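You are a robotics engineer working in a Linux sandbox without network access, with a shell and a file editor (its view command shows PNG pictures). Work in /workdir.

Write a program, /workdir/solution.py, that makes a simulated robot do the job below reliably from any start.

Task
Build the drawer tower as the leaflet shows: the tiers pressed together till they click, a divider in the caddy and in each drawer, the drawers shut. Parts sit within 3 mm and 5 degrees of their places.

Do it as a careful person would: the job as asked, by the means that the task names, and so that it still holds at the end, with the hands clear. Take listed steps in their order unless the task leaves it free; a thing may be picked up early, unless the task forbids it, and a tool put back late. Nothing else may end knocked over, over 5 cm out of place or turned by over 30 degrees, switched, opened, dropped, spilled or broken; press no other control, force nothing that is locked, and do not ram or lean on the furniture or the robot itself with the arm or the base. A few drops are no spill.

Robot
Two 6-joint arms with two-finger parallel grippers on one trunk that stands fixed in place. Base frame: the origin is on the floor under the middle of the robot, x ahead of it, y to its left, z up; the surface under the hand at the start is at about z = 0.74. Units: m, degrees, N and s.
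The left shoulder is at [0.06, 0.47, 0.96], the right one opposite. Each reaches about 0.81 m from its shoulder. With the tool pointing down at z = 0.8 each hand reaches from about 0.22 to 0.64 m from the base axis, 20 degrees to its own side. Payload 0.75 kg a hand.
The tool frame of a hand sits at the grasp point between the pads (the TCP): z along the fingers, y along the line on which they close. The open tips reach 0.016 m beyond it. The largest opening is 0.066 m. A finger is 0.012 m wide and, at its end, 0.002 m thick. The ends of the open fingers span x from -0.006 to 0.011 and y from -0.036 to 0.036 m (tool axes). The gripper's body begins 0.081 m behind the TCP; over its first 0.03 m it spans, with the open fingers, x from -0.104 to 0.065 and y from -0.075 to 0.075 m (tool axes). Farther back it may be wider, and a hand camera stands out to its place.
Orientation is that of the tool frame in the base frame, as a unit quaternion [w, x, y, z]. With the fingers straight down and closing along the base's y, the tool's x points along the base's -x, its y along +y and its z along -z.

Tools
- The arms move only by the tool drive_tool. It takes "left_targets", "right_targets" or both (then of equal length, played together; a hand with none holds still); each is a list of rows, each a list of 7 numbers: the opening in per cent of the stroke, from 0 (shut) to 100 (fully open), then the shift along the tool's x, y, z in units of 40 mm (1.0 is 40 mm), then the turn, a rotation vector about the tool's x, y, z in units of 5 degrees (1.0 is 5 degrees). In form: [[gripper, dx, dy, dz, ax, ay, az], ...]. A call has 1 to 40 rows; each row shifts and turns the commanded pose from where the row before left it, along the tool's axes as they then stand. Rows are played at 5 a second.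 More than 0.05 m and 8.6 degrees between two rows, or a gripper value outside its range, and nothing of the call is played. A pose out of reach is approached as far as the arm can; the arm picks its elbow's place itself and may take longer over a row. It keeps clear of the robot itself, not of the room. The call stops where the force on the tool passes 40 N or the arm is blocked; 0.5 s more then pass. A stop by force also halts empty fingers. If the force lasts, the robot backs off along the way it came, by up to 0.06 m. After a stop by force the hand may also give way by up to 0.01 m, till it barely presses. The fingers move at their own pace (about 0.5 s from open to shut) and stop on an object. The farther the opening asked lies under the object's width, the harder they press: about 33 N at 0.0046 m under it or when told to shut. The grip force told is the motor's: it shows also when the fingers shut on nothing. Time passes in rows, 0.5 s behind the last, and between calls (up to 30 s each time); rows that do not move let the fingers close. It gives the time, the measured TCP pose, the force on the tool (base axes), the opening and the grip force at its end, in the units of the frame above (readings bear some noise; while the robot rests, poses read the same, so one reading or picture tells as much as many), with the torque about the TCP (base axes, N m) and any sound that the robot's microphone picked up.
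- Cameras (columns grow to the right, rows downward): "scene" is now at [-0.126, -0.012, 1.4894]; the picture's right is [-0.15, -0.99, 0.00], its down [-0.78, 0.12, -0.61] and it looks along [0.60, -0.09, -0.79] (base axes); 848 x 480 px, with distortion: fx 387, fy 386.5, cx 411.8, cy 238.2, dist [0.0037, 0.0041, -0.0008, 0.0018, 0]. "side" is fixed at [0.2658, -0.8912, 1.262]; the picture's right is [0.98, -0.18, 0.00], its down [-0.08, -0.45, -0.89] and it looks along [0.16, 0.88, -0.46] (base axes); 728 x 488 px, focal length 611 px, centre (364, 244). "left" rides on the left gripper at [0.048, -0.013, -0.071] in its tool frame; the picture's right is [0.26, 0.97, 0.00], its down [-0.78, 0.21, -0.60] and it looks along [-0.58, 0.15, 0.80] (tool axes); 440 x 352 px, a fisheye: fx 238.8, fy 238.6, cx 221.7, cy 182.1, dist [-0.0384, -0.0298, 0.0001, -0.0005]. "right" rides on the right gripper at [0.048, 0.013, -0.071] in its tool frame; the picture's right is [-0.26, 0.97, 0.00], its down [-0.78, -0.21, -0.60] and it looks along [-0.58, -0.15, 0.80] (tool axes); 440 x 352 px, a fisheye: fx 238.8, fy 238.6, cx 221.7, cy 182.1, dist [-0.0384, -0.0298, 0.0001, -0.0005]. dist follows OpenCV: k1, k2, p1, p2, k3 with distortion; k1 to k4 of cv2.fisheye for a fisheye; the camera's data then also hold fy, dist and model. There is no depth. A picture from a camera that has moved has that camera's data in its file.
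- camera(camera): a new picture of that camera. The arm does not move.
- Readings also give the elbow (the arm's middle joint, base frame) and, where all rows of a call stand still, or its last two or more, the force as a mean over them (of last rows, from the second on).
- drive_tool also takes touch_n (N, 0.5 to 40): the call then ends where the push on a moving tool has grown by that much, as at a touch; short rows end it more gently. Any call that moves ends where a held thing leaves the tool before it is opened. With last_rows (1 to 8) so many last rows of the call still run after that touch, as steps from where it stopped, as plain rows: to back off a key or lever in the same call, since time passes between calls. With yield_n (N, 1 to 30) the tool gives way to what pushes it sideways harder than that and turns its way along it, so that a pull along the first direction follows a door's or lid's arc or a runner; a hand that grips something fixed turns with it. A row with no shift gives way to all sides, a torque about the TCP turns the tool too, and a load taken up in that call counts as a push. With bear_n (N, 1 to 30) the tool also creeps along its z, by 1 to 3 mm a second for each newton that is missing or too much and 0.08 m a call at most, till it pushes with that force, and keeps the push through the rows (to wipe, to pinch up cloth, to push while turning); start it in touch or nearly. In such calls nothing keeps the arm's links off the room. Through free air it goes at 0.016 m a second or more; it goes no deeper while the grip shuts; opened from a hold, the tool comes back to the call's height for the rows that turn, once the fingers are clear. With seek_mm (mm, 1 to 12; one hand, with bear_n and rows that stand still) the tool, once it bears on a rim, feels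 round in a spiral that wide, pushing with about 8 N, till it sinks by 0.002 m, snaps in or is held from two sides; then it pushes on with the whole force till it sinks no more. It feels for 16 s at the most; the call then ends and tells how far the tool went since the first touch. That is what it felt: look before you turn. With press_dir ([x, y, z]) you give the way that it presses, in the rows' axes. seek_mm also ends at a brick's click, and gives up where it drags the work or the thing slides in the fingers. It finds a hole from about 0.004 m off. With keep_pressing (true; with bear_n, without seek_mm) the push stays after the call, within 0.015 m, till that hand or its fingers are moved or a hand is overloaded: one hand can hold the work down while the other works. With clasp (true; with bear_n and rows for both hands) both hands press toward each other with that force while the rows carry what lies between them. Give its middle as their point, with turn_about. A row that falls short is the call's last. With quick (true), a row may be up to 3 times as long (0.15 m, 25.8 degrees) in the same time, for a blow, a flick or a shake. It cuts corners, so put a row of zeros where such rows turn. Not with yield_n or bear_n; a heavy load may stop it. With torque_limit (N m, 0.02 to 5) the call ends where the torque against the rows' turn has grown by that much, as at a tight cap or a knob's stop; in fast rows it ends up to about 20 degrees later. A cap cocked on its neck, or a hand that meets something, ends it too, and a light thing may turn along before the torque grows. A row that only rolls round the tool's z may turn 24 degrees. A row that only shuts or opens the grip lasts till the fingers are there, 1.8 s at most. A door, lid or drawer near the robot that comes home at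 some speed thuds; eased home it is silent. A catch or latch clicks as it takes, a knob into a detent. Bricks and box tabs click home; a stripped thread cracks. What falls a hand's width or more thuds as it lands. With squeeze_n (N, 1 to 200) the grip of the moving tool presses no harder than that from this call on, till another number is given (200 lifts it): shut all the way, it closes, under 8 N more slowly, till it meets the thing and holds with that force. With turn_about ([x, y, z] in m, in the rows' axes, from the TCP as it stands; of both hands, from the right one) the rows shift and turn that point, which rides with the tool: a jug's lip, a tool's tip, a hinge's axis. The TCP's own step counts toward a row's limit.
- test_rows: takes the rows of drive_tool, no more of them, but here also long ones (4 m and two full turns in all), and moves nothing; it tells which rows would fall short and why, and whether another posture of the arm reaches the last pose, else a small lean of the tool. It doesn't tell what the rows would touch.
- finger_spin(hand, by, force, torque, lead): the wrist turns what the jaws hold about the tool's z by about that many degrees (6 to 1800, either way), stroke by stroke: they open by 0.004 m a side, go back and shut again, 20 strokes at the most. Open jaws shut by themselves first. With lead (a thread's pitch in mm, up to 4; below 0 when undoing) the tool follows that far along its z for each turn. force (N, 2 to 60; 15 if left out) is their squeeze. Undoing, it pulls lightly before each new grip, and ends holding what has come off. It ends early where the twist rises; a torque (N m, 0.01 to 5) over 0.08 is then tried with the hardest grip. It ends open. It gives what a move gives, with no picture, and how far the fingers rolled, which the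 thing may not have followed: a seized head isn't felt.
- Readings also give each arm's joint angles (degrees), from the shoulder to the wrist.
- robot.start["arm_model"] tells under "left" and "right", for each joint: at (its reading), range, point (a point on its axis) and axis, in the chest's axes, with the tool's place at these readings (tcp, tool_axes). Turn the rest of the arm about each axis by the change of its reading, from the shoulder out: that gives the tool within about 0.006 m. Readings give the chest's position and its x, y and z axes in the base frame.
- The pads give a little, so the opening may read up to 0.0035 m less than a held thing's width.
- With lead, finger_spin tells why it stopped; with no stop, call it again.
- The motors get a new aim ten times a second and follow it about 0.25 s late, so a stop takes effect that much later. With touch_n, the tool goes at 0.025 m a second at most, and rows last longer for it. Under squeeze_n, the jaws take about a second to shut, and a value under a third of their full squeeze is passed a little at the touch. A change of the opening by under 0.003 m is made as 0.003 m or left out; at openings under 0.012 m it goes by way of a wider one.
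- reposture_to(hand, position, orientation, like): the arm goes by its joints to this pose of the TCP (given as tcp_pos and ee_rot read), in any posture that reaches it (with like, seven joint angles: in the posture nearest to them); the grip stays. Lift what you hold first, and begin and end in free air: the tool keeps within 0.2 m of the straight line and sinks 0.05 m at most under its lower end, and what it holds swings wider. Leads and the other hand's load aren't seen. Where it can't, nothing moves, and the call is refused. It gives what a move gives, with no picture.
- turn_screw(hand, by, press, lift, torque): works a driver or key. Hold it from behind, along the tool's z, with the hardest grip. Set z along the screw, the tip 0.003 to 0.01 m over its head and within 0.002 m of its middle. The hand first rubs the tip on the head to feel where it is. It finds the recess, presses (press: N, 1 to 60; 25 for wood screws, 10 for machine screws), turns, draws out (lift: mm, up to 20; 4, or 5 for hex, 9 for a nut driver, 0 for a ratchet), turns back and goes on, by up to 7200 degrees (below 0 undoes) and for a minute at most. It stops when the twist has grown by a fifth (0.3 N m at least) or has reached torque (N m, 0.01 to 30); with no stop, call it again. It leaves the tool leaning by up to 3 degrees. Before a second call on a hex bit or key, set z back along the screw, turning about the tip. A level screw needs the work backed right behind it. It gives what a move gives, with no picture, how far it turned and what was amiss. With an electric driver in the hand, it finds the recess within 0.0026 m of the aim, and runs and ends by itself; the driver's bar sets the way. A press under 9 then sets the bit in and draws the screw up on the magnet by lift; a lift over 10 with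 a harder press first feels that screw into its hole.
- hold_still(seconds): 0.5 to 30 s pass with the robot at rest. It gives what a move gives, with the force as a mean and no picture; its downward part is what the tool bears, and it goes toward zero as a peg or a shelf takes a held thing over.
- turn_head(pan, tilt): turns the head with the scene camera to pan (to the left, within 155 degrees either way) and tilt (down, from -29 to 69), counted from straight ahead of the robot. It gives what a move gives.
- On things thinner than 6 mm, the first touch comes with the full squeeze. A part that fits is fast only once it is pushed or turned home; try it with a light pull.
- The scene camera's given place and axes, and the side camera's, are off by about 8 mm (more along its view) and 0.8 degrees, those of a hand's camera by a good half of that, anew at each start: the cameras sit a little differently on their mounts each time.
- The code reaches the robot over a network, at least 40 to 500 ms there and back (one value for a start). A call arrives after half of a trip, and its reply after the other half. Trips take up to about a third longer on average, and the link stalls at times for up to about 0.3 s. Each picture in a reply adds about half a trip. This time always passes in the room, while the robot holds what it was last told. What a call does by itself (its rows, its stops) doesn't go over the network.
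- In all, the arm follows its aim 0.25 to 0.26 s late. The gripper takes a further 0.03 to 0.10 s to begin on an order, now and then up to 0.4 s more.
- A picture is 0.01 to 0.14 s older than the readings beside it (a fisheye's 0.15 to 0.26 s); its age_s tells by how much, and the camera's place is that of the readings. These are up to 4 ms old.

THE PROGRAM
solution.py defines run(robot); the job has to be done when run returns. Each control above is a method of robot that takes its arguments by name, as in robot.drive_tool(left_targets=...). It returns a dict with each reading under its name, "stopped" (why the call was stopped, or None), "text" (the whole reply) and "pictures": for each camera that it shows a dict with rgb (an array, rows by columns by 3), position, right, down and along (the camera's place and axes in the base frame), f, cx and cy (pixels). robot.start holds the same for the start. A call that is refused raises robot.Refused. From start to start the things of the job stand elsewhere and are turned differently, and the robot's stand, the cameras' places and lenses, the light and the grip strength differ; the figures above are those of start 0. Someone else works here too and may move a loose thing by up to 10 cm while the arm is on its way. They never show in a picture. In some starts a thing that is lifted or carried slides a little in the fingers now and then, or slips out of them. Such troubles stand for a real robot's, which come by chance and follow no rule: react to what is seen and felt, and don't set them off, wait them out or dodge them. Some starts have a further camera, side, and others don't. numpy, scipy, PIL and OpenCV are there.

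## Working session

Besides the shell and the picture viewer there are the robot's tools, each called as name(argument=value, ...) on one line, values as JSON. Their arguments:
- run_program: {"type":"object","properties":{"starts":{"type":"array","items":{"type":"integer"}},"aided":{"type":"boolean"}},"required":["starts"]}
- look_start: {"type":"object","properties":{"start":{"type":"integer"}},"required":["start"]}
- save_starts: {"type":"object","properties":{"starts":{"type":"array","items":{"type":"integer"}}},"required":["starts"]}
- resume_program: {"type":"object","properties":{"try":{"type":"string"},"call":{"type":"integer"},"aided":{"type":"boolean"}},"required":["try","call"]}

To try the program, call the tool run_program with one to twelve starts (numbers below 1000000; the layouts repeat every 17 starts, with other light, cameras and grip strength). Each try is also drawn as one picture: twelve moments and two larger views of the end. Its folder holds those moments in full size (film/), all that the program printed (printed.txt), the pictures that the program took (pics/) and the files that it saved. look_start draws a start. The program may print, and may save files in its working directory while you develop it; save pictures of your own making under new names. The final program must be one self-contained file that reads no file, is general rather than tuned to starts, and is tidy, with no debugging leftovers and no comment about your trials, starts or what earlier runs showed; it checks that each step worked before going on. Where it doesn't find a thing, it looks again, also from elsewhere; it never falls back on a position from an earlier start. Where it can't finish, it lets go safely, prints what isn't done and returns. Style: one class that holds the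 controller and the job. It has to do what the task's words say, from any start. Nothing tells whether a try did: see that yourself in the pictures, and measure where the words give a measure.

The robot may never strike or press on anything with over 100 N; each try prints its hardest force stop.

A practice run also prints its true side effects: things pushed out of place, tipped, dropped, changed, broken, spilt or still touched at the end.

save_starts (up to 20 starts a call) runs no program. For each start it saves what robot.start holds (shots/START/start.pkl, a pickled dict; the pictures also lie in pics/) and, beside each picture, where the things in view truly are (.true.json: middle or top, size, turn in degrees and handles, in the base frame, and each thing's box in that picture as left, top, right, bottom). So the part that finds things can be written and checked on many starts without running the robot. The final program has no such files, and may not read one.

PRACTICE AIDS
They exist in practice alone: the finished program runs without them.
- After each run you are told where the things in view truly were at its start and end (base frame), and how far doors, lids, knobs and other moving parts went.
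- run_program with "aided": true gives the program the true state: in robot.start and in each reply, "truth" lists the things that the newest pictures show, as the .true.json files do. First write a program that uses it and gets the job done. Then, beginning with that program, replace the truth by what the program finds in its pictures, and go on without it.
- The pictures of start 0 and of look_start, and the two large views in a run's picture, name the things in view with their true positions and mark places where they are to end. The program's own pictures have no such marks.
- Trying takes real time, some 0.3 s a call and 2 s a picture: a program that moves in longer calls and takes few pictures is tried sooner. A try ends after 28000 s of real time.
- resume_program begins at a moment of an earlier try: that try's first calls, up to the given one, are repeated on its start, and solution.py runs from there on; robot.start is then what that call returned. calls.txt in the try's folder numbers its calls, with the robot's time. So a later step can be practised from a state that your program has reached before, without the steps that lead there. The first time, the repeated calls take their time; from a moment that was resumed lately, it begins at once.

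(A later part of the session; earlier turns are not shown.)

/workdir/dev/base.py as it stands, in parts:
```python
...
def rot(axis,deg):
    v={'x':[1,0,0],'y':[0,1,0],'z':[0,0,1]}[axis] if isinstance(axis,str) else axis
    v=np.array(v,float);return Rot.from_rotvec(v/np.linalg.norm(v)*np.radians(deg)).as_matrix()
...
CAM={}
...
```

View /workdir/tmp/a.png

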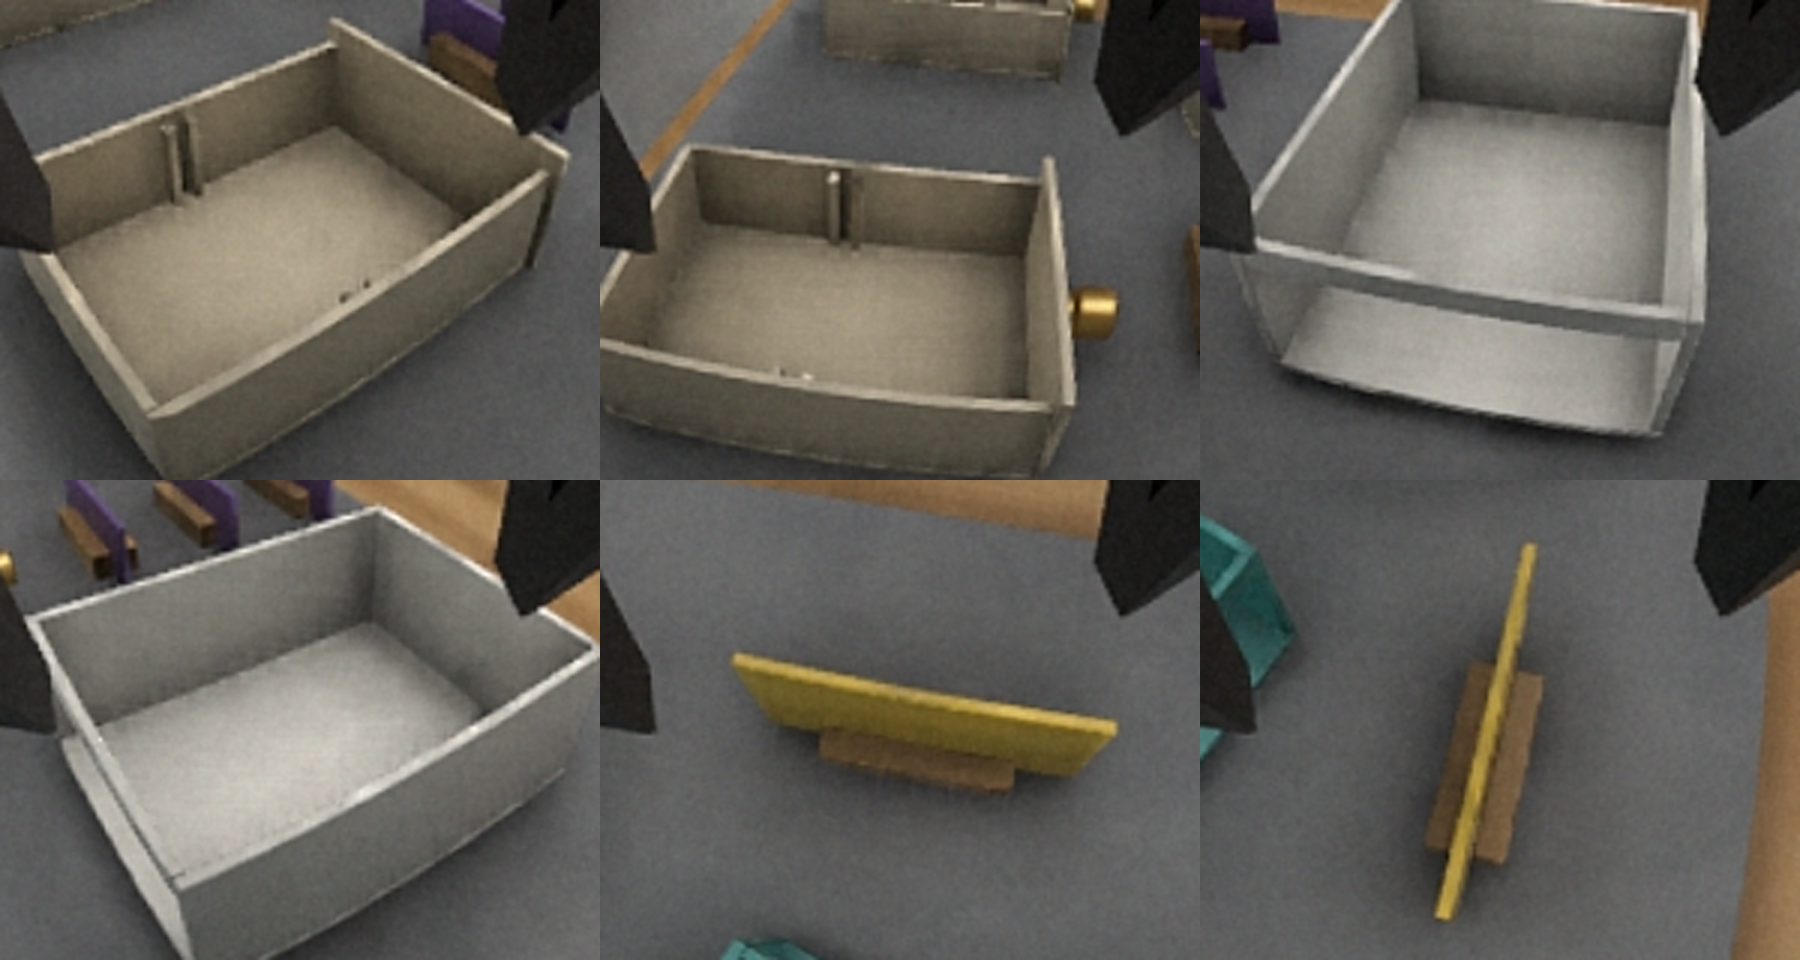

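```bash
cd /workdir && cat > dev/vis.py <<'E'
import cv2
import numpy as np
from scipy.spatial.transform import Rotation

def pose(R=np.eye(3), p=(0, 0, 0)):
    T = np.eye(4)
    T[:3, :3], T[:3, 3] = R, p
    return T

def inv(T):
    return pose(T[:3, :3].T, -T[:3, :3].T @ T[:3, 3])

def apply(T, points):
    return np.asarray(points) @ T[:3, :3].T + T[:3, 3]

def unit(v):
    return v / (np.linalg.norm(v, axis=-1, keepdims=True) + 1e-12)

def nudge(T, d):
    return pose(Rotation.from_rotvec(d[3:]).as_matrix() @ T[:3, :3], T[:3, 3] + d[:3])

def gap(A, B):
    """The step that nudges B onto A."""
    return np.r_[A[:3, 3] - B[:3, 3], Rotation.from_matrix(A[:3, :3] @ B[:3, :3].T).as_rotvec()]

def block(x0, x1, y0, y1, z0, z1, z1_back=None):
    x0, x1 = sorted((x0, x1))
    v = np.array([[x, y, z] for x in (x0, x1) for y in (y0, y1) for z in (z0, z1)], float)
    if z1_back is not None:
        v[[3, 7], 2] = z1_back
    return v / 1000

FACES = np.array([[0, 1, 3, 2], [4, 6, 7, 5], [0, 4, 5, 1], [2, 3, 7, 6], [0, 2, 6, 4], [1, 5, 7, 3]])
EDGES = [(*sorted(set(FACES[f]) & set(FACES[g])), f, g) for f in range(6) for g in range(f) if f // 2 != g // 2]

class Shape:
    def __init__(self, blocks, hidden=(), step=0.003):
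        self.blocks = np.array(list(blocks) + list(hidden))
        q = self.blocks[:, FACES]
        self.normal = unit(np.cross(q[:, :, 2] - q[:, :, 0], q[:, :, 3] - q[:, :, 1]))
        self.offset = (self.normal * q[:, :, 0]).sum(-1)
        rows = []
        for k in range(len(blocks)):
            for a, b, f, g in EDGES:
                length = np.linalg.norm(self.blocks[k, b] - self.blocks[k, a])
                n = int(length / step + 0.3) if length > 1.5 * step else 0
                rows += [(k, a, b, f, g, (i + 0.5) / n) for i in range(n)]
        rows = np.array(rows)
        k, a, b, f, g = rows[:, :5].astype(int).T
        A, B = self.blocks[k, a], self.blocks[k, b]
        P = A + (B - A) * rows[:, 5:]
        nf, ng = self.normal[k, f], self.normal[k, g]
        side_f, side_g, across = (self.inside(P + 2e-4 * d) for d in (nf - ng, ng - nf, nf + ng))
        convex = ~side_f & ~side_g & ~across
        concave = side_f.astype(int) + side_g + across == 2
        nf, ng = np.where((concave & side_f)[:, None], -nf, nf), np.where((concave & side_g)[:, None], -ng, ng)
        keep = convex | (concave & (side_f != side_g))
        self.rows = rows[keep]
        self.points, self.along, self.concave = P[keep], unit(B - A)[keep], concave[keep]
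        self.sides = np.stack([nf, ng], 1)[keep]
        self.edge = (k * 64 + a * 8 + b)[keep]
        self.step = step

    def inside(self, P):
        return (np.einsum('kfi,ni->nkf', self.normal, P) < self.offset + 1e-7).all(2).any(1)

    def hides(self, eye, P):
        rate = (P - eye) @ self.normal.reshape(-1, 3).T
        room = (self.offset - self.normal @ eye).ravel() - 5e-5
        t = (room / np.where(abs(rate) < 1e-12, 1e-12, rate)).reshape(len(P), -1, 6)
        rate = rate.reshape(t.shape)
        enter = np.where(rate <= -1e-12, t, 0).max(2)
        leave = np.where(rate > -1e-12, t, 1).min(2)
        return (enter < np.minimum(leave, 1)).any(1)

class Picture:
    def __init__(self, data):
        self.rgb = np.asarray(data['rgb'], np.float32)
        self.focal = np.array([data['f'], data.get('fy', data['f'])])
        self.centre = np.array([data['cx'], data['cy']])
        self.dist = np.asarray(data.get('dist', np.zeros(5)), float)
        self.fisheye = data.get('model') == 'fisheye'
        axes = np.array([data['right'], data['down'], data['along']]).T
        self.read = pose(Rotation.from_matrix(axes).as_matrix(), data['position'])
        top = cv2.GaussianBlur(self.rgb, (0, 0), 1.0)
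        level = np.percentile(top.max(2), 70)
        dark = (top.max(2) < 0.42 * level) & (top.max(2) - top.min(2) < 0.12 * level)
        self.dark = cv2.morphologyEx(dark.astype(np.uint8), cv2.MORPH_OPEN, np.ones((7, 7)))
        self.blind = cv2.dilate(self.dark, np.ones((7, 7)))
        self.level = level

    def project(self, P):
        x, y, z = np.moveaxis(P, -1, 0)
        r = np.hypot(x, y) + 1e-12
        k = self.dist
        if self.fisheye:
            t = np.minimum(np.arctan2(r, z), 1.3)
            s = t * (1 + t**2 * (k[0] + t**2 * (k[1] + t**2 * (k[2] + t**2 * k[3])))) / r
            u, v = x * s, y * s
        else:
            x, y = x / np.maximum(z, 1e-3), y / np.maximum(z, 1e-3)
            r2 = np.minimum(x * x + y * y, 3)
            s = 1 + r2 * (k[0] + r2 * (k[1] + r2 * k[4]))
            u = x * s + 2 * k[2] * x * y + k[3] * (r2 + 2 * x * x)
            v = y * s + k[2] * (r2 + 2 * y * y) + 2 * k[3] * x * y
        return np.stack([u, v], -1) * self.focal + self.centre

    def open_at(self, uv):
        h, w = self.blind.shape
        x, y = np.moveaxis(np.rint(uv).astype(int), -1, 0)
        return (x > 3) & (y > 3) & (x < w - 4) & (y < h - 4) & (self.blind[y.clip(0, h - 1), x.clip(0, w - 1)] == 0)

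from scipy.special import erf
TAPS = np.arange(-10, 10.1, 0.5)

class Trace:
    """The visible edges of one shape in one picture."""
    def __init__(self, pic, cam, shape, T, others=(), reach=8, blur=1.1):
        to_cam = inv(cam) @ T
        eye = inv(to_cam)[:3, 3]
        facing = np.einsum('nsi,ni->ns', shape.sides, unit(eye - shape.points))
        idx = np.flatnonzero(np.where(shape.concave, facing.min(1) > 0.05, facing.max(1) > 0.02))
        idx = idx[~shape.hides(eye, shape.points[idx])]
        for other, O in others:
            idx = idx[~other.hides(apply(inv(O), cam[:3, 3]), apply(inv(O) @ T, shape.points[idx]))]
        P = apply(to_cam, shape.points[idx])
        uv = pic.project(P)
        slope = np.stack([pic.project(P + d) - uv for d in np.eye(3) * 1e-5], -1) / 1e-5
        tangent = np.einsum('nij,nj->ni', slope, shape.along[idx] @ to_cam[:3, :3].T) * shape.step
        length = np.linalg.norm(tangent, axis=1)
        tangent = unit(tangent)
        normal = tangent @ [[0, 1], [-1, 0]]
        d = uv[None] - uv[:, None]
        across, sideways = (d * normal[:, None]).sum(-1), (d * tangent[:, None]).sum(-1)
        cos, sin = tangent @ tangent.T, normal @ tangent.T
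        near = (abs(cos) > 0.9) & (abs(sideways) < 0.6 * length[None]) & (shape.edge[idx][:, None] != shape.edge[idx])
        across = across - sideways * sin / np.where(abs(cos) > 0.9, cos, 1)
        near &= (abs(across) < 6) & (abs(across) > 0.3)
        steps = np.stack([np.where(near & (across < 0), across, -99).max(1), np.zeros(len(idx)),
                          np.where(near & (across > 0), across, 99).min(1)], 1) if len(idx) else np.zeros((0, 3))
        self.expected = length.sum()
        keep = pic.open_at(uv) & (P[:, 2] > 0.01)
        self.idx, self.uv, self.normal, self.steps = idx[keep], uv[keep], normal[keep], steps[keep]
        self.length = length[keep]
        self.world = apply(T, shape.points[self.idx])
        self.pull = np.einsum('ni,nij->nj', self.normal, slope[keep]) @ cam[:3, :3].T
        there = abs(self.steps) < 50
        self.weight = np.minimum(self.length, 8) / 6 / there.sum(1) * np.where(shape.concave[self.idx], 0.4, 1)
        if not keep.any():
            return
        self.shifts = np.arange(-reach, reach + 0.1, 0.5)
        span = np.arange(-reach - 10, reach + 10.1, 0.5)
        line = self.uv[:, None] + span[None, :, None] * self.normal[:, None]
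        t = tangent[keep][:, None] * np.minimum(self.length, 8)[:, None, None] / 3
        profile = sum(cv2.remap(pic.rgb, (line + k * t).astype(np.float32), None, cv2.INTER_LINEAR,
                                borderMode=cv2.BORDER_REPLICATE) for k in (-1, 0, 1)) / 3
        low, high = np.where(there, self.steps, 0).min(1), np.where(there, self.steps, 0).max(1)
        window = np.clip(np.minimum(TAPS - low[:, None], high[:, None] - TAPS) / 2 + 2.5, 0, 1)
        basis = erf((TAPS[None, :, None] - self.steps[:, None]) / (blur * 2**0.5)) / 2 * there[:, None]
        basis -= (basis * window[..., None]).sum(1, keepdims=True) / window.sum(1)[:, None, None]
        gram = np.einsum('nki,nkj,nk->nij', basis, basis, window) + 0.03 * np.eye(3)
        filters = np.linalg.solve(np.linalg.cholesky(gram), (basis * window[..., None]).transpose(0, 2, 1))
        slid = np.lib.stride_tricks.sliding_window_view(profile, len(TAPS), axis=1)
        response = slid @ filters.transpose(0, 2, 1)[:, None]
        energy = (response**2).sum((2, 3))
        rest = (slid - (slid * window[:, None, None]).sum(-1, keepdims=True) / window.sum(1)[:, None, None, None])
        total = (rest**2 * window[:, None, None]).sum((2, 3))
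        energy *= pic.open_at(line[:, 20:-20])
        floor = (0.12 * pic.level)**2
        self.energy = energy
        self.score = energy / (energy + 4 * (total - energy) + floor)
        peak = (energy[:, 1:-1] > energy[:, :-2]) & (energy[:, 1:-1] >= energy[:, 2:])
        s = self.score
        peak = (s[:, 1:-1] > s[:, :-2]) & (s[:, 1:-1] >= s[:, 2:]) & (s[:, :-2] > 0) & (s[:, 2:] > 0)
        order = np.argsort(-(s[:, 1:-1] * peak), axis=1)[:, :4]
        a, b, c = (np.take_along_axis(s, order + k, 1) for k in range(3))
        self.height = b * np.take_along_axis(peak, order, 1)
        self.peaks = self.shifts[order + 1] + 0.25 * np.clip((a - c) / np.minimum(a - 2 * b + c, -1e-9), -1, 1)

    def jacobian(self, pivot):
        return np.c_[self.pull, np.cross(self.world - pivot, self.pull)]

    def value(self, offsets, spread=0):
        score = cv2.GaussianBlur(self.score, (0, 1), sigmaX=2 * spread, sigmaY=0) if spread else self.score
        k = np.rint((offsets - self.shifts[0]) * 2).astype(int)
        return (score[np.arange(len(score)), k.clip(0, score.shape[1] - 1)] * ((k >= 0) & (k < score.shape[1]))) @ self.weight

    def match(self, offsets, spread):
        w = self.height**2 * np.exp(-0.5 * ((self.peaks - offsets[..., None]) / spread)**2)
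        total = w.sum(-1) + 1e-12
        return (w * self.peaks).sum(-1) / total, self.weight * total / (total + 0.15)

def settle(tr, J, prior, start, spreads, mean=0):
    x = start
    for spread in spreads:
        target, w = tr.match(x @ J.T, spread)
        H = np.einsum('hn,ni,nj->hij', w, J, J) / spread**2 + prior
        x = np.linalg.solve(H, ((w * target) @ J / spread**2 + prior @ (mean + np.zeros(6)))[..., None])[..., 0]
    return x

def locate(pic, cam, shape, T, sigma, others=(), blur=1.1, rng=np.random.default_rng(0)):
    sigma = np.array(sigma); guess = T
    prior = np.diag(sigma**-2.)
    for scale, reach in ((1, 24), (0.3, 10), (0.1, 5), (0, 3)):
        tr = Trace(pic, cam, shape, T, others, reach, blur)
        if len(tr.idx) < 10:
            return T, 0, tr
        J = tr.jacobian(T[:3, 3]); mean = gap(guess, T)
        def worth(x, spread=0):
            return tr.value(x @ J.T, spread) - 0.5 * (((x - mean) / sigma)**2).sum(-1)
        x = np.zeros((1, 6))
        if scale:
            x = np.r_[x, rng.normal(size=(3000, 6)) * sigma * scale]
            x = x[np.argsort(-worth(x, 2.5 * scale**.5))[:40]]
        x = settle(tr, J, prior, x, [s for s in (4, 3, 2, 1.5, 1, 1, .7, .7) if s <= 1 + 3 * scale], mean)
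        best = worth(x)
        T = nudge(T, x[best.argmax()])
    return T, best.max() / tr.weight.sum(), tr
E
cat > dev/models.py <<'E'
from vis import *
def casing(w=46,l=58,h=51,t=3,f=3,bar=6,bt=3,z0=0):
    return [block(-w,w,-l,l,z0,f),block(-w,-w+t,-l,l,f,h),block(w-t,w,-l,l,f,h),block(-w+t,w-t,l-t,l,f,h),block(-w+t,w-t,-l,-l+bt,h-bar,h)]
def ribs(w,y,z0,z1,g,rt,rd):
    return [block(s*w,s*(w-rd),y+a,y+b,z0,z1) for s in(-1,1) for a,b in((-g-rt,-g),(g,g+rt))]
def drawer(w=42,back=54,h=34,t=2.5,f=2.5,pw=45,ph=40,pt=3,pz=0,ry=8,rz=30,g=2,rt=2,rd=3):
    return [block(-w,w,-58,back,0,f),block(-w,-w+t,-58,back,f,h),block(w-t,w,-58,back,f,h),block(-w+t,w-t,back-t,back,f,h),block(-pw,pw,-58-pt,-58,pz,ph)]+ribs(w-t,ry,f,rz,g,rt,rd)
def caddy(w=46,l=58,h=67,hf=43,t=3,f=3,ry=10,rz=50,g=2,rt=2,rd=3,z0=0):
    z=lambda y:hf+(h-hf)*(y+l)/2/l
    return [block(-w,w,-l,l,z0,f),block(-w,-w+t,-l,l,f,hf,h),block(w-t,w,-l,l,f,hf,h),block(-w+t,w-t,l-t,l,f,z(l-t),h),block(-w+t,w-t,-l,-l+t,f,hf,z(-l+t))]+ribs(w-t,ry,f,rz,g,rt,rd)
def yellow(w=42.5,h=46,t=1.5,hw=23,hh=12,g=2,ht=5):
    return [block(-w,w,-t,t,0,h),block(-hw,hw,g,g+ht,0,hh),block(-hw,hw,-g-ht,-g,0,hh)]
def draw(pic,trs,s=3,flip=True):
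    a=cv2.resize(pic.rgb[...,::-1].astype(np.uint8),None,fx=s,fy=s,interpolation=cv2.INTER_CUBIC)
    for tr in trs:
        if not len(tr.idx):continue
        t,w=tr.match(np.zeros(len(tr.uv)),1)
        for p,ww,w0 in zip(tr.uv,w,tr.weight):
            cv2.circle(a,tuple(np.rint(((p+.5)*s-.5)*8).astype(int)),8,(0,255,0) if ww>.4*w0 else (0,0,255),-1,cv2.LINE_AA,3)
    return a[::-1,::-1].copy() if flip else a
E
cat > dev/g1.py <<'E'
import sys;sys.path.insert(0,'dev')
from models import *
import base,pickle,time
L=pickle.load(open('runs/003_start0/log.pkl','rb'))
TR={'teal':(casing,[.36,-.165],60,0),'white':(casing,[.474,-.029],-102,0),'caddy':(caddy,[.483,-.411],-19,0),'yellow':(yellow,[.486,-.19],-102,0),'drawer':(drawer,[.388,.112],83,11)}
out=[];ims=[]
for i,(tag,c,r) in enumerate(L):
    if tag in TR:
        fn,p,yaw,dy=TR[tag];T=pose(base.rot('z',yaw),[*p,.753])@pose(p=[0,dy/1e3,0])
        pic=Picture(r['pictures']['right']);t0=time.time()
        F,sc,tr=locate(pic,pic.read,Shape(fn()),T,[.008]*3+[.04]*3)
        cam=T@inv(F)@pic.read
        g=gap(cam@inv(base.CAM['right']),pic.read@inv(base.CAM['right']))
        print(i,tag,round(sc,2),(g[:3]*1e3).round(1),np.degrees(g[3:]).round(1),round(time.time()-t0,2))
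        out.append((i,tag,T,F));ims.append(draw(pic,[tr])[430:950,350:1000])
pickle.dump(out,open('tmp/g1.pkl','wb'))
sel=[ims[k] for k in(2,7,17,23,33,39,43,44,30)]
cv2.imwrite('tmp/a.png',np.vstack([np.hstack(sel[k:k+3]) for k in(0,3,6)]))
E
python3 dev/g1.py
```

```text
2 teal 0.6 [14.6  5.  -0.6] [-2.1  0.9  0.2] 0.36
4 teal 0.65 [-2.   1.2 -9.5] [1.4 0.7 1.2] 0.26
6 teal 0.67 [-4.2 14.5 10.3] [ 2.2 -0.7  0.1] 0.46
8 teal 0.63 [-5.5  5.7 -4.4] [2.2 0.2 1.6] 0.51
10 teal 0.64 [-11.8  -1.2  19.5] [ 2.5 -3.1 -0. ] 0.34
12 teal 0.48 [11.1  5.4 -0.7] [-2.7  1.1  0.3] 0.37
14 teal 0.64 [ 0.9  0.8 17.2] [-0.1  1.7  0.9] 0.32
16 teal 0.63 [ 1.9  4.1 -0.4] [ 3.3 -0.9  1.2] 0.31
18 teal 0.68 [-3.6  7.7 -2. ] [0.9 1.1 0.7] 0.29
20 teal 0.64 [-4.3  5.2 -2.5] [ 1.8 -3.4 -1.3] 0.32
22 teal 0.65 [-3.9  3.1  2.2] [ 1.3 -0.2  1. ] 0.33
24 teal 0.67 [-2.9  5.8  0.1] [ 0.7 -1.6  0.1] 0.41
26 teal 0.69 [-2.   4.3 -2.1] [1.7 0.8 0.7] 0.28
28 teal 0.71 [-0.6  8.6 -1.8] [-0.3 -1.6  0.8] 0.39
30 caddy 0.68 [-1.1 -0.7 10.2] [-1.2 -1.1  0.2] 0.48
32 caddy 0.55 [ 9.7 -1.  -6.1] [ 1.  -0.5  1.3] 0.38
34 caddy 0.63 [-4.4  6.2 -7.8] [-1.9 -1.   0.7] 0.4
36 caddy 0.62 [-1.2  1.3 -5.7] [ 1.  -1.8  1.5] 0.34
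38 caddy 0.63 [-0.1  0.2 15.3] [-2.9 -2.6  0.3] 0.54
40 caddy 0.5 [ -1.9   5.3 -17.2] [-0.7 -3.8  0.7] 0.34
42 caddy 0.67 [-1.8 -2.7  9.5] [-0.1 -1.4  1. ] 0.48
44 caddy 0.53 [-2.1  6.7 -1.2] [-2.7 -0.5  0.7] 0.7
46 caddy 0.64 [-11.4  -0.3   4.4] [-1.  -3.2  0.7] 0.41
48 caddy 0.51 [-11.6   8.9   0.3] [-2.2 -2.5 -0.9] 0.71
50 caddy 0.64 [-6.3 -4.6 11.3] [ 3.1 -1.5  1.2] 0.74
52 caddy 0.63 [-5.2  4.7 -5.9] [ 0.9 -2.4  0.4] 0.45
54 yellow 0.55 [  2.   -4.6 -14.1] [0.9 5.3 0.2] 0.09
56 yellow 0.54 [ 5.2 -5.7 -2.1] [ 0.2 -2.5 -2.3] 0.09
58 yellow 0.57 [ 7.7  6.9 18.9] [ 1.1  2.8 -1.4] 0.1
60 yellow 0.57 [ 6.3  1.  -2.7] [-0.2 -1.4 -1.2] 0.09
62 yellow 0.64 [-6.1  8.3 -8.9] [ 1.5 -1.7  0.4] 0.1
64 yellow 0.61 [ 7.3  2.3 -0.3] [0.3 0.9 0.1] 0.1
66 yellow 0.67 [0.3 1.1 5. ] [ 1.  -0.4 -0.1] 0.1
68 yellow 0.55 [ 7.4 -3.3 -8.5] [1.3 0.2 2. ] 0.12
70 yellow 0.61 [-5.9  9.1 -1.1] [-2.  -1.9  0.7] 0.11
72 yellow 0.53 [-3.4 -5.6  2.5] [-2.1 -6.3  1.7] 0.1
74 yellow 0.64 [ 1.2 -0.7  2.4] [ 2.8 -0.7 -0.2] 0.1
76 yellow 0.67 [0.8 1.9 5.7] [-0.9 -2.8  1.6] 0.09
78 white 0.71 [ 5.3  1.2 19.5] [ 0.8 -1.   1.1] 0.29
80 white 0.64 [-4.  -6.4 -7.1] [ 2.  -1.7  1.8] 0.39
82 white 0.61 [ 3.7  7.7 10.4] [-2.6 -0.   1.1] 0.33
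84 white 0.62 [ 0.8  4.3 -3. ] [ 3.1 -1.9  0. ] 0.29
86 white 0.71 [ 4.1 -2.4 13.3] [ 1.6 -1.1  1.5] 0.3
88 drawer 0.57 [10.2  5.2  1.7] [ 1.2 -1.6  0.5] 0.35
90 drawer 0.6 [5.8 4.1 2.5] [ 2.  -0.9  0.6] 0.74
```

View /workdir/tmp/a.png

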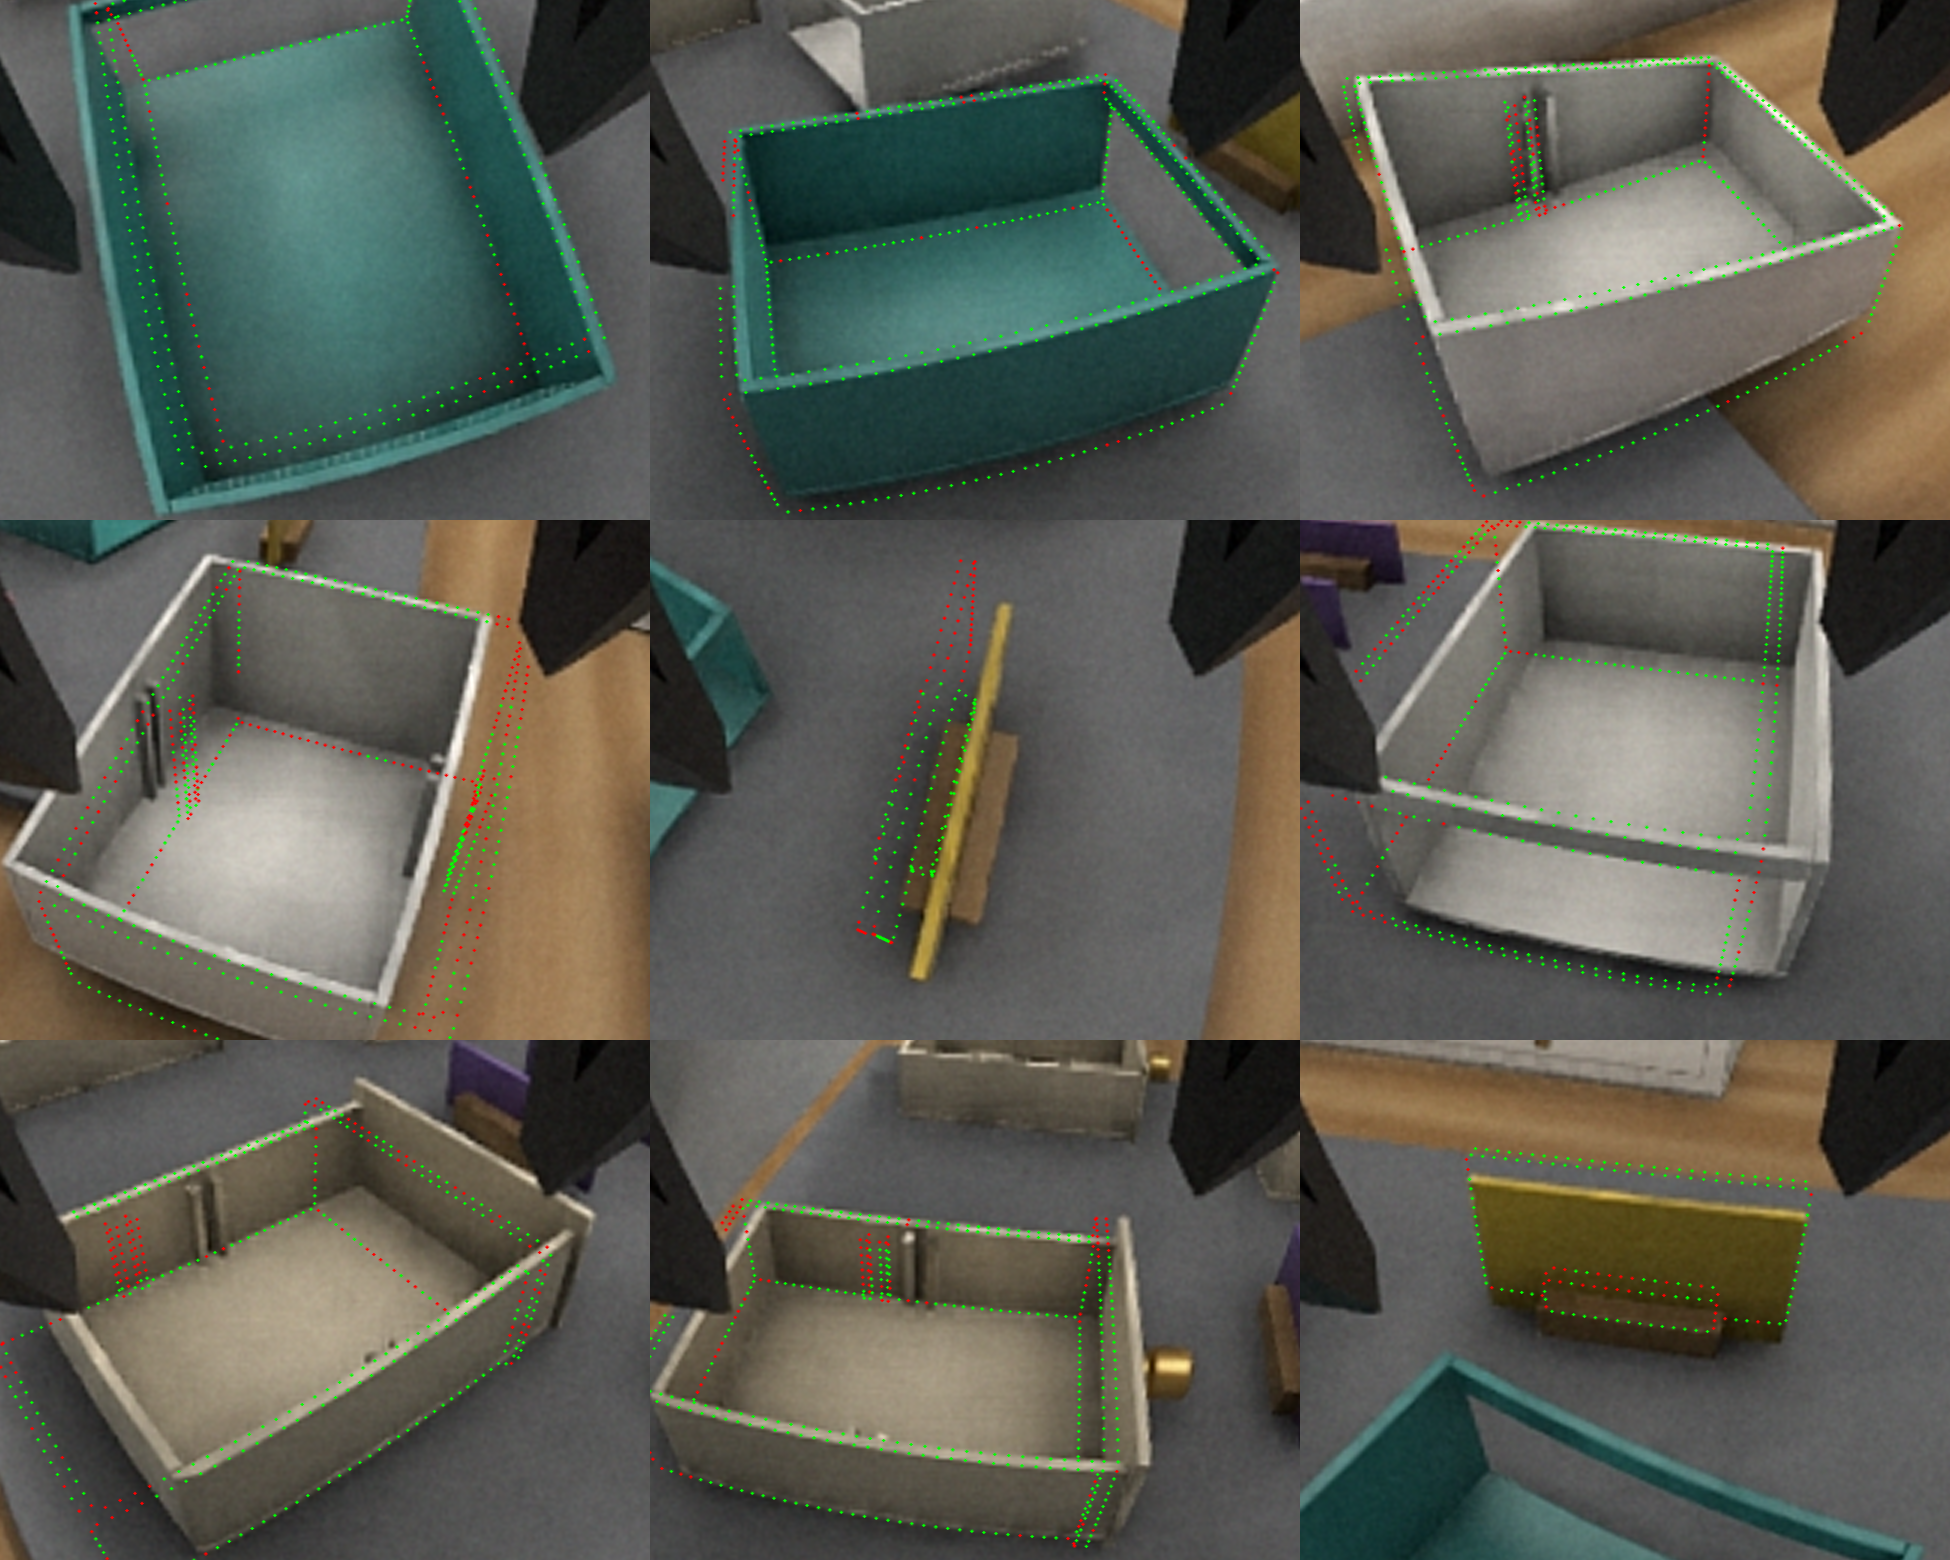

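```bash
cd /workdir && python3 - <<'E'
s=open('dev/vis.py').read()
a=s.index("        basis -= (basis * window");b=s.index("    def jacobian")
s=s[:a]+'''        for plain in (np.ones_like(window), TAPS - (low + high)[:, None] / 2):
            basis -= plain[..., None] * (np.einsum('nki,nk->ni', basis, plain * window) / (plain**2 * window).sum(1)[:, None])[:, None]
        gram = np.einsum('nki,nkj,nk->nij', basis, basis, window) + 0.03 * np.eye(3)
        filters = np.linalg.solve(np.linalg.cholesky(gram), (basis * window[..., None]).transpose(0, 2, 1))
        slid = np.lib.stride_tricks.sliding_window_view(profile, len(TAPS), axis=1)
        s = ((slid @ filters.transpose(0, 2, 1)[:, None].astype(np.float32))**2).sum((2, 3)) * pic.open_at(line[:, 20:-20])
        self.energy = s
        around = cv2.dilate(s, np.ones((1, 17)))
        s0 = s / (around + (0.15 * pic.level)**2)
        peak = (s[:, 1:-1] > s[:, :-2]) & (s[:, 1:-1] >= s[:, 2:]) & (s[:, :-2] > 0) & (s[:, 2:] > 0)
        self.score = s0 * np.sqrt(s / (around + 1e-6))
        order = np.argsort(-(self.score[:, 1:-1] * peak), axis=1)[:, :4]
        a, b, c = (np.take_along_axis(s, order + k, 1) for k in range(3))
        self.height = np.take_along_axis(self.score[:, 1:-1] * peak, order, 1)
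        self.peaks = self.shifts[order + 1] + 0.25 * np.clip((a - c) / np.minimum(a - 2 * b + c, -1e-9), -1, 1)

'''+s[b:]
s=s.replace("w = self.height**2 *","w = self.height *").replace("(total + 0.15)","(total + 0.3)")
s=s.replace("score = cv2.GaussianBlur(self.score, (0, 1), sigmaX=2 * spread, sigmaY=0) if spread else self.score",
"score = self.score\n        if spread:\n            score = (score[:, None] * np.exp(-0.5 * ((self.shifts[:, None] - self.shifts) / spread)**2)).max(2)")
s=s.replace("worth(x, 2.5 * scale**.5)","worth(x, 4 * scale**.5)")
open('dev/vis.py','w').write(s)
E
sed -i "s/print(i,tag,round(sc,2).*/print(i,tag,round(sc,2),(g[:3]*1e3).round().astype(int),np.degrees(g[3:]).round(1),end=' | ')/; s/\[430:950,350:1000\]/[430:950,380:960]/" dev/g1.py; python3 dev/g1.py
```

```text
2 teal 0.75 [1 3 0] [ 3.2 -0.5  0.2] | 4 teal 0.63 [-1  5  1] [4.9 0.2 0.3] | 6 teal 0.7 [-1  7 -2] [ 1.5 -1.5  0.3] | 8 teal 0.66 [-5  6 -4] [2.1 0.3 1.5] | 10 teal 0.7 [-3  5 -2] [ 3.7 -1.1  0.4] | 12 teal 0.63 [-7  8 -2] [1.6 0.6 1.1] | 14 teal 0.74 [-3  6 -3] [3.1 0.6 0.7] | 16 teal 0.61 [1 3 7] [1.  1.8 1.7] | 18 teal 0.76 [-5  5 -3] [ 3.  -0.2  0.8] | 20 teal 0.65 [-3  2  6] [-1.2 -2.8 -1.2] | 22 teal 0.75 [-5  4 -3] [ 2.9 -0.2  0.9] | 24 teal 0.78 [-1  4  0] [ 0.8 -2.6 -0. ] | 26 teal 0.78 [-3  4 -2] [1.6 0.3 0.8] | 28 teal 0.74 [-3  3 -2] [ 2.5 -2.5  0.3] | 30 caddy 0.75 [ 4 -1  0] [ 0.9 -1.2  0.6] | 32 caddy 0.64 [2 5 2] [ 3.1 -0.4  0.8] | 34 caddy 0.78 [ 2  2 -1] [ 0.6 -2.6  0.6] | 36 caddy 0.69 [-4  5  3] [2.7 0.2 2.2] | 38 caddy 0.76 [ 0  4 -2] [ 0.8 -2.3  0.7] | 40 caddy 0.67 [ 1  8 10] [-0.7  0.9 -0.5] | 42 caddy 0.77 [-1  5 -2] [ 0.3 -1.9  0.8] | 44 caddy 0.65 [ 3 -2  6] [-2.6 -0.3  0.1] | 46 caddy 0.75 [ 0  3 -2] [ 0.8 -0.1  1.4] | 48 caddy 0.71 [-1  1  6] [-3.4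 -2.7 -0.5] | 50 caddy 0.78 [ 0  1 -1] [ 0.7 -0.5  1.3] | 52 caddy 0.63 [2 5 5] [-3.  -3.5  2.1] | 54 yellow 0.53 [7 3 6] [0.6 3.8 0.3] | 56 yellow 0.67 [ 2  8 -2] [ 0.1 -0.8  0. ] | 58 yellow 0.61 [-5 13 -8] [-1.  -3.7 -0.6] | 60 yellow 0.65 [-1  7  0] [ 1.3 -1.2  0.3] | 62 yellow 0.56 [-11   7  -4] [ 1.2 -5.3  1.4] | 64 yellow 0.71 [-2  5 -5] [ 2.3 -0.9  0.8] | 66 yellow 0.63 [-4  1 10] [-0.5 -0.6 -1.2] | 68 yellow 0.46 [-4 -1 -4] [0.3 0.5 1.2] | 70 yellow 0.66 [ 2 -1  2] [ 2.2 -1.2 -0.6] | 72 yellow 0.65 [-3  4 -5] [0.7 0.1 1.5] | 74 yellow 0.66 [ 1  1 -5] [ 3.5  0.9 -0.7] | 76 yellow 0.68 [0 3 2] [ 1.4 -0.4  1. ] | 78 white 0.76 [-3  4 -1] [ 1.9 -2.5  1.2] | 80 white 0.69 [-4  7  0] [2.  0.6 1.5] | 82 white 0.73 [-2  4  6] [ 0.7 -0.3  1.2] | 84 white 0.69 [ 8 -1  8] [ 0.3 -0.3  0.8] | 86 white 0.67 [-5  4 -2] [ 0.5 -1.6  1.5] | 88 drawer 0.8 [-6  7  1] [ 1.8 -0.6  1.2] | 90 drawer 0.77 [-1  5  4] [ 1.8 -0.7  0.7] | 
```

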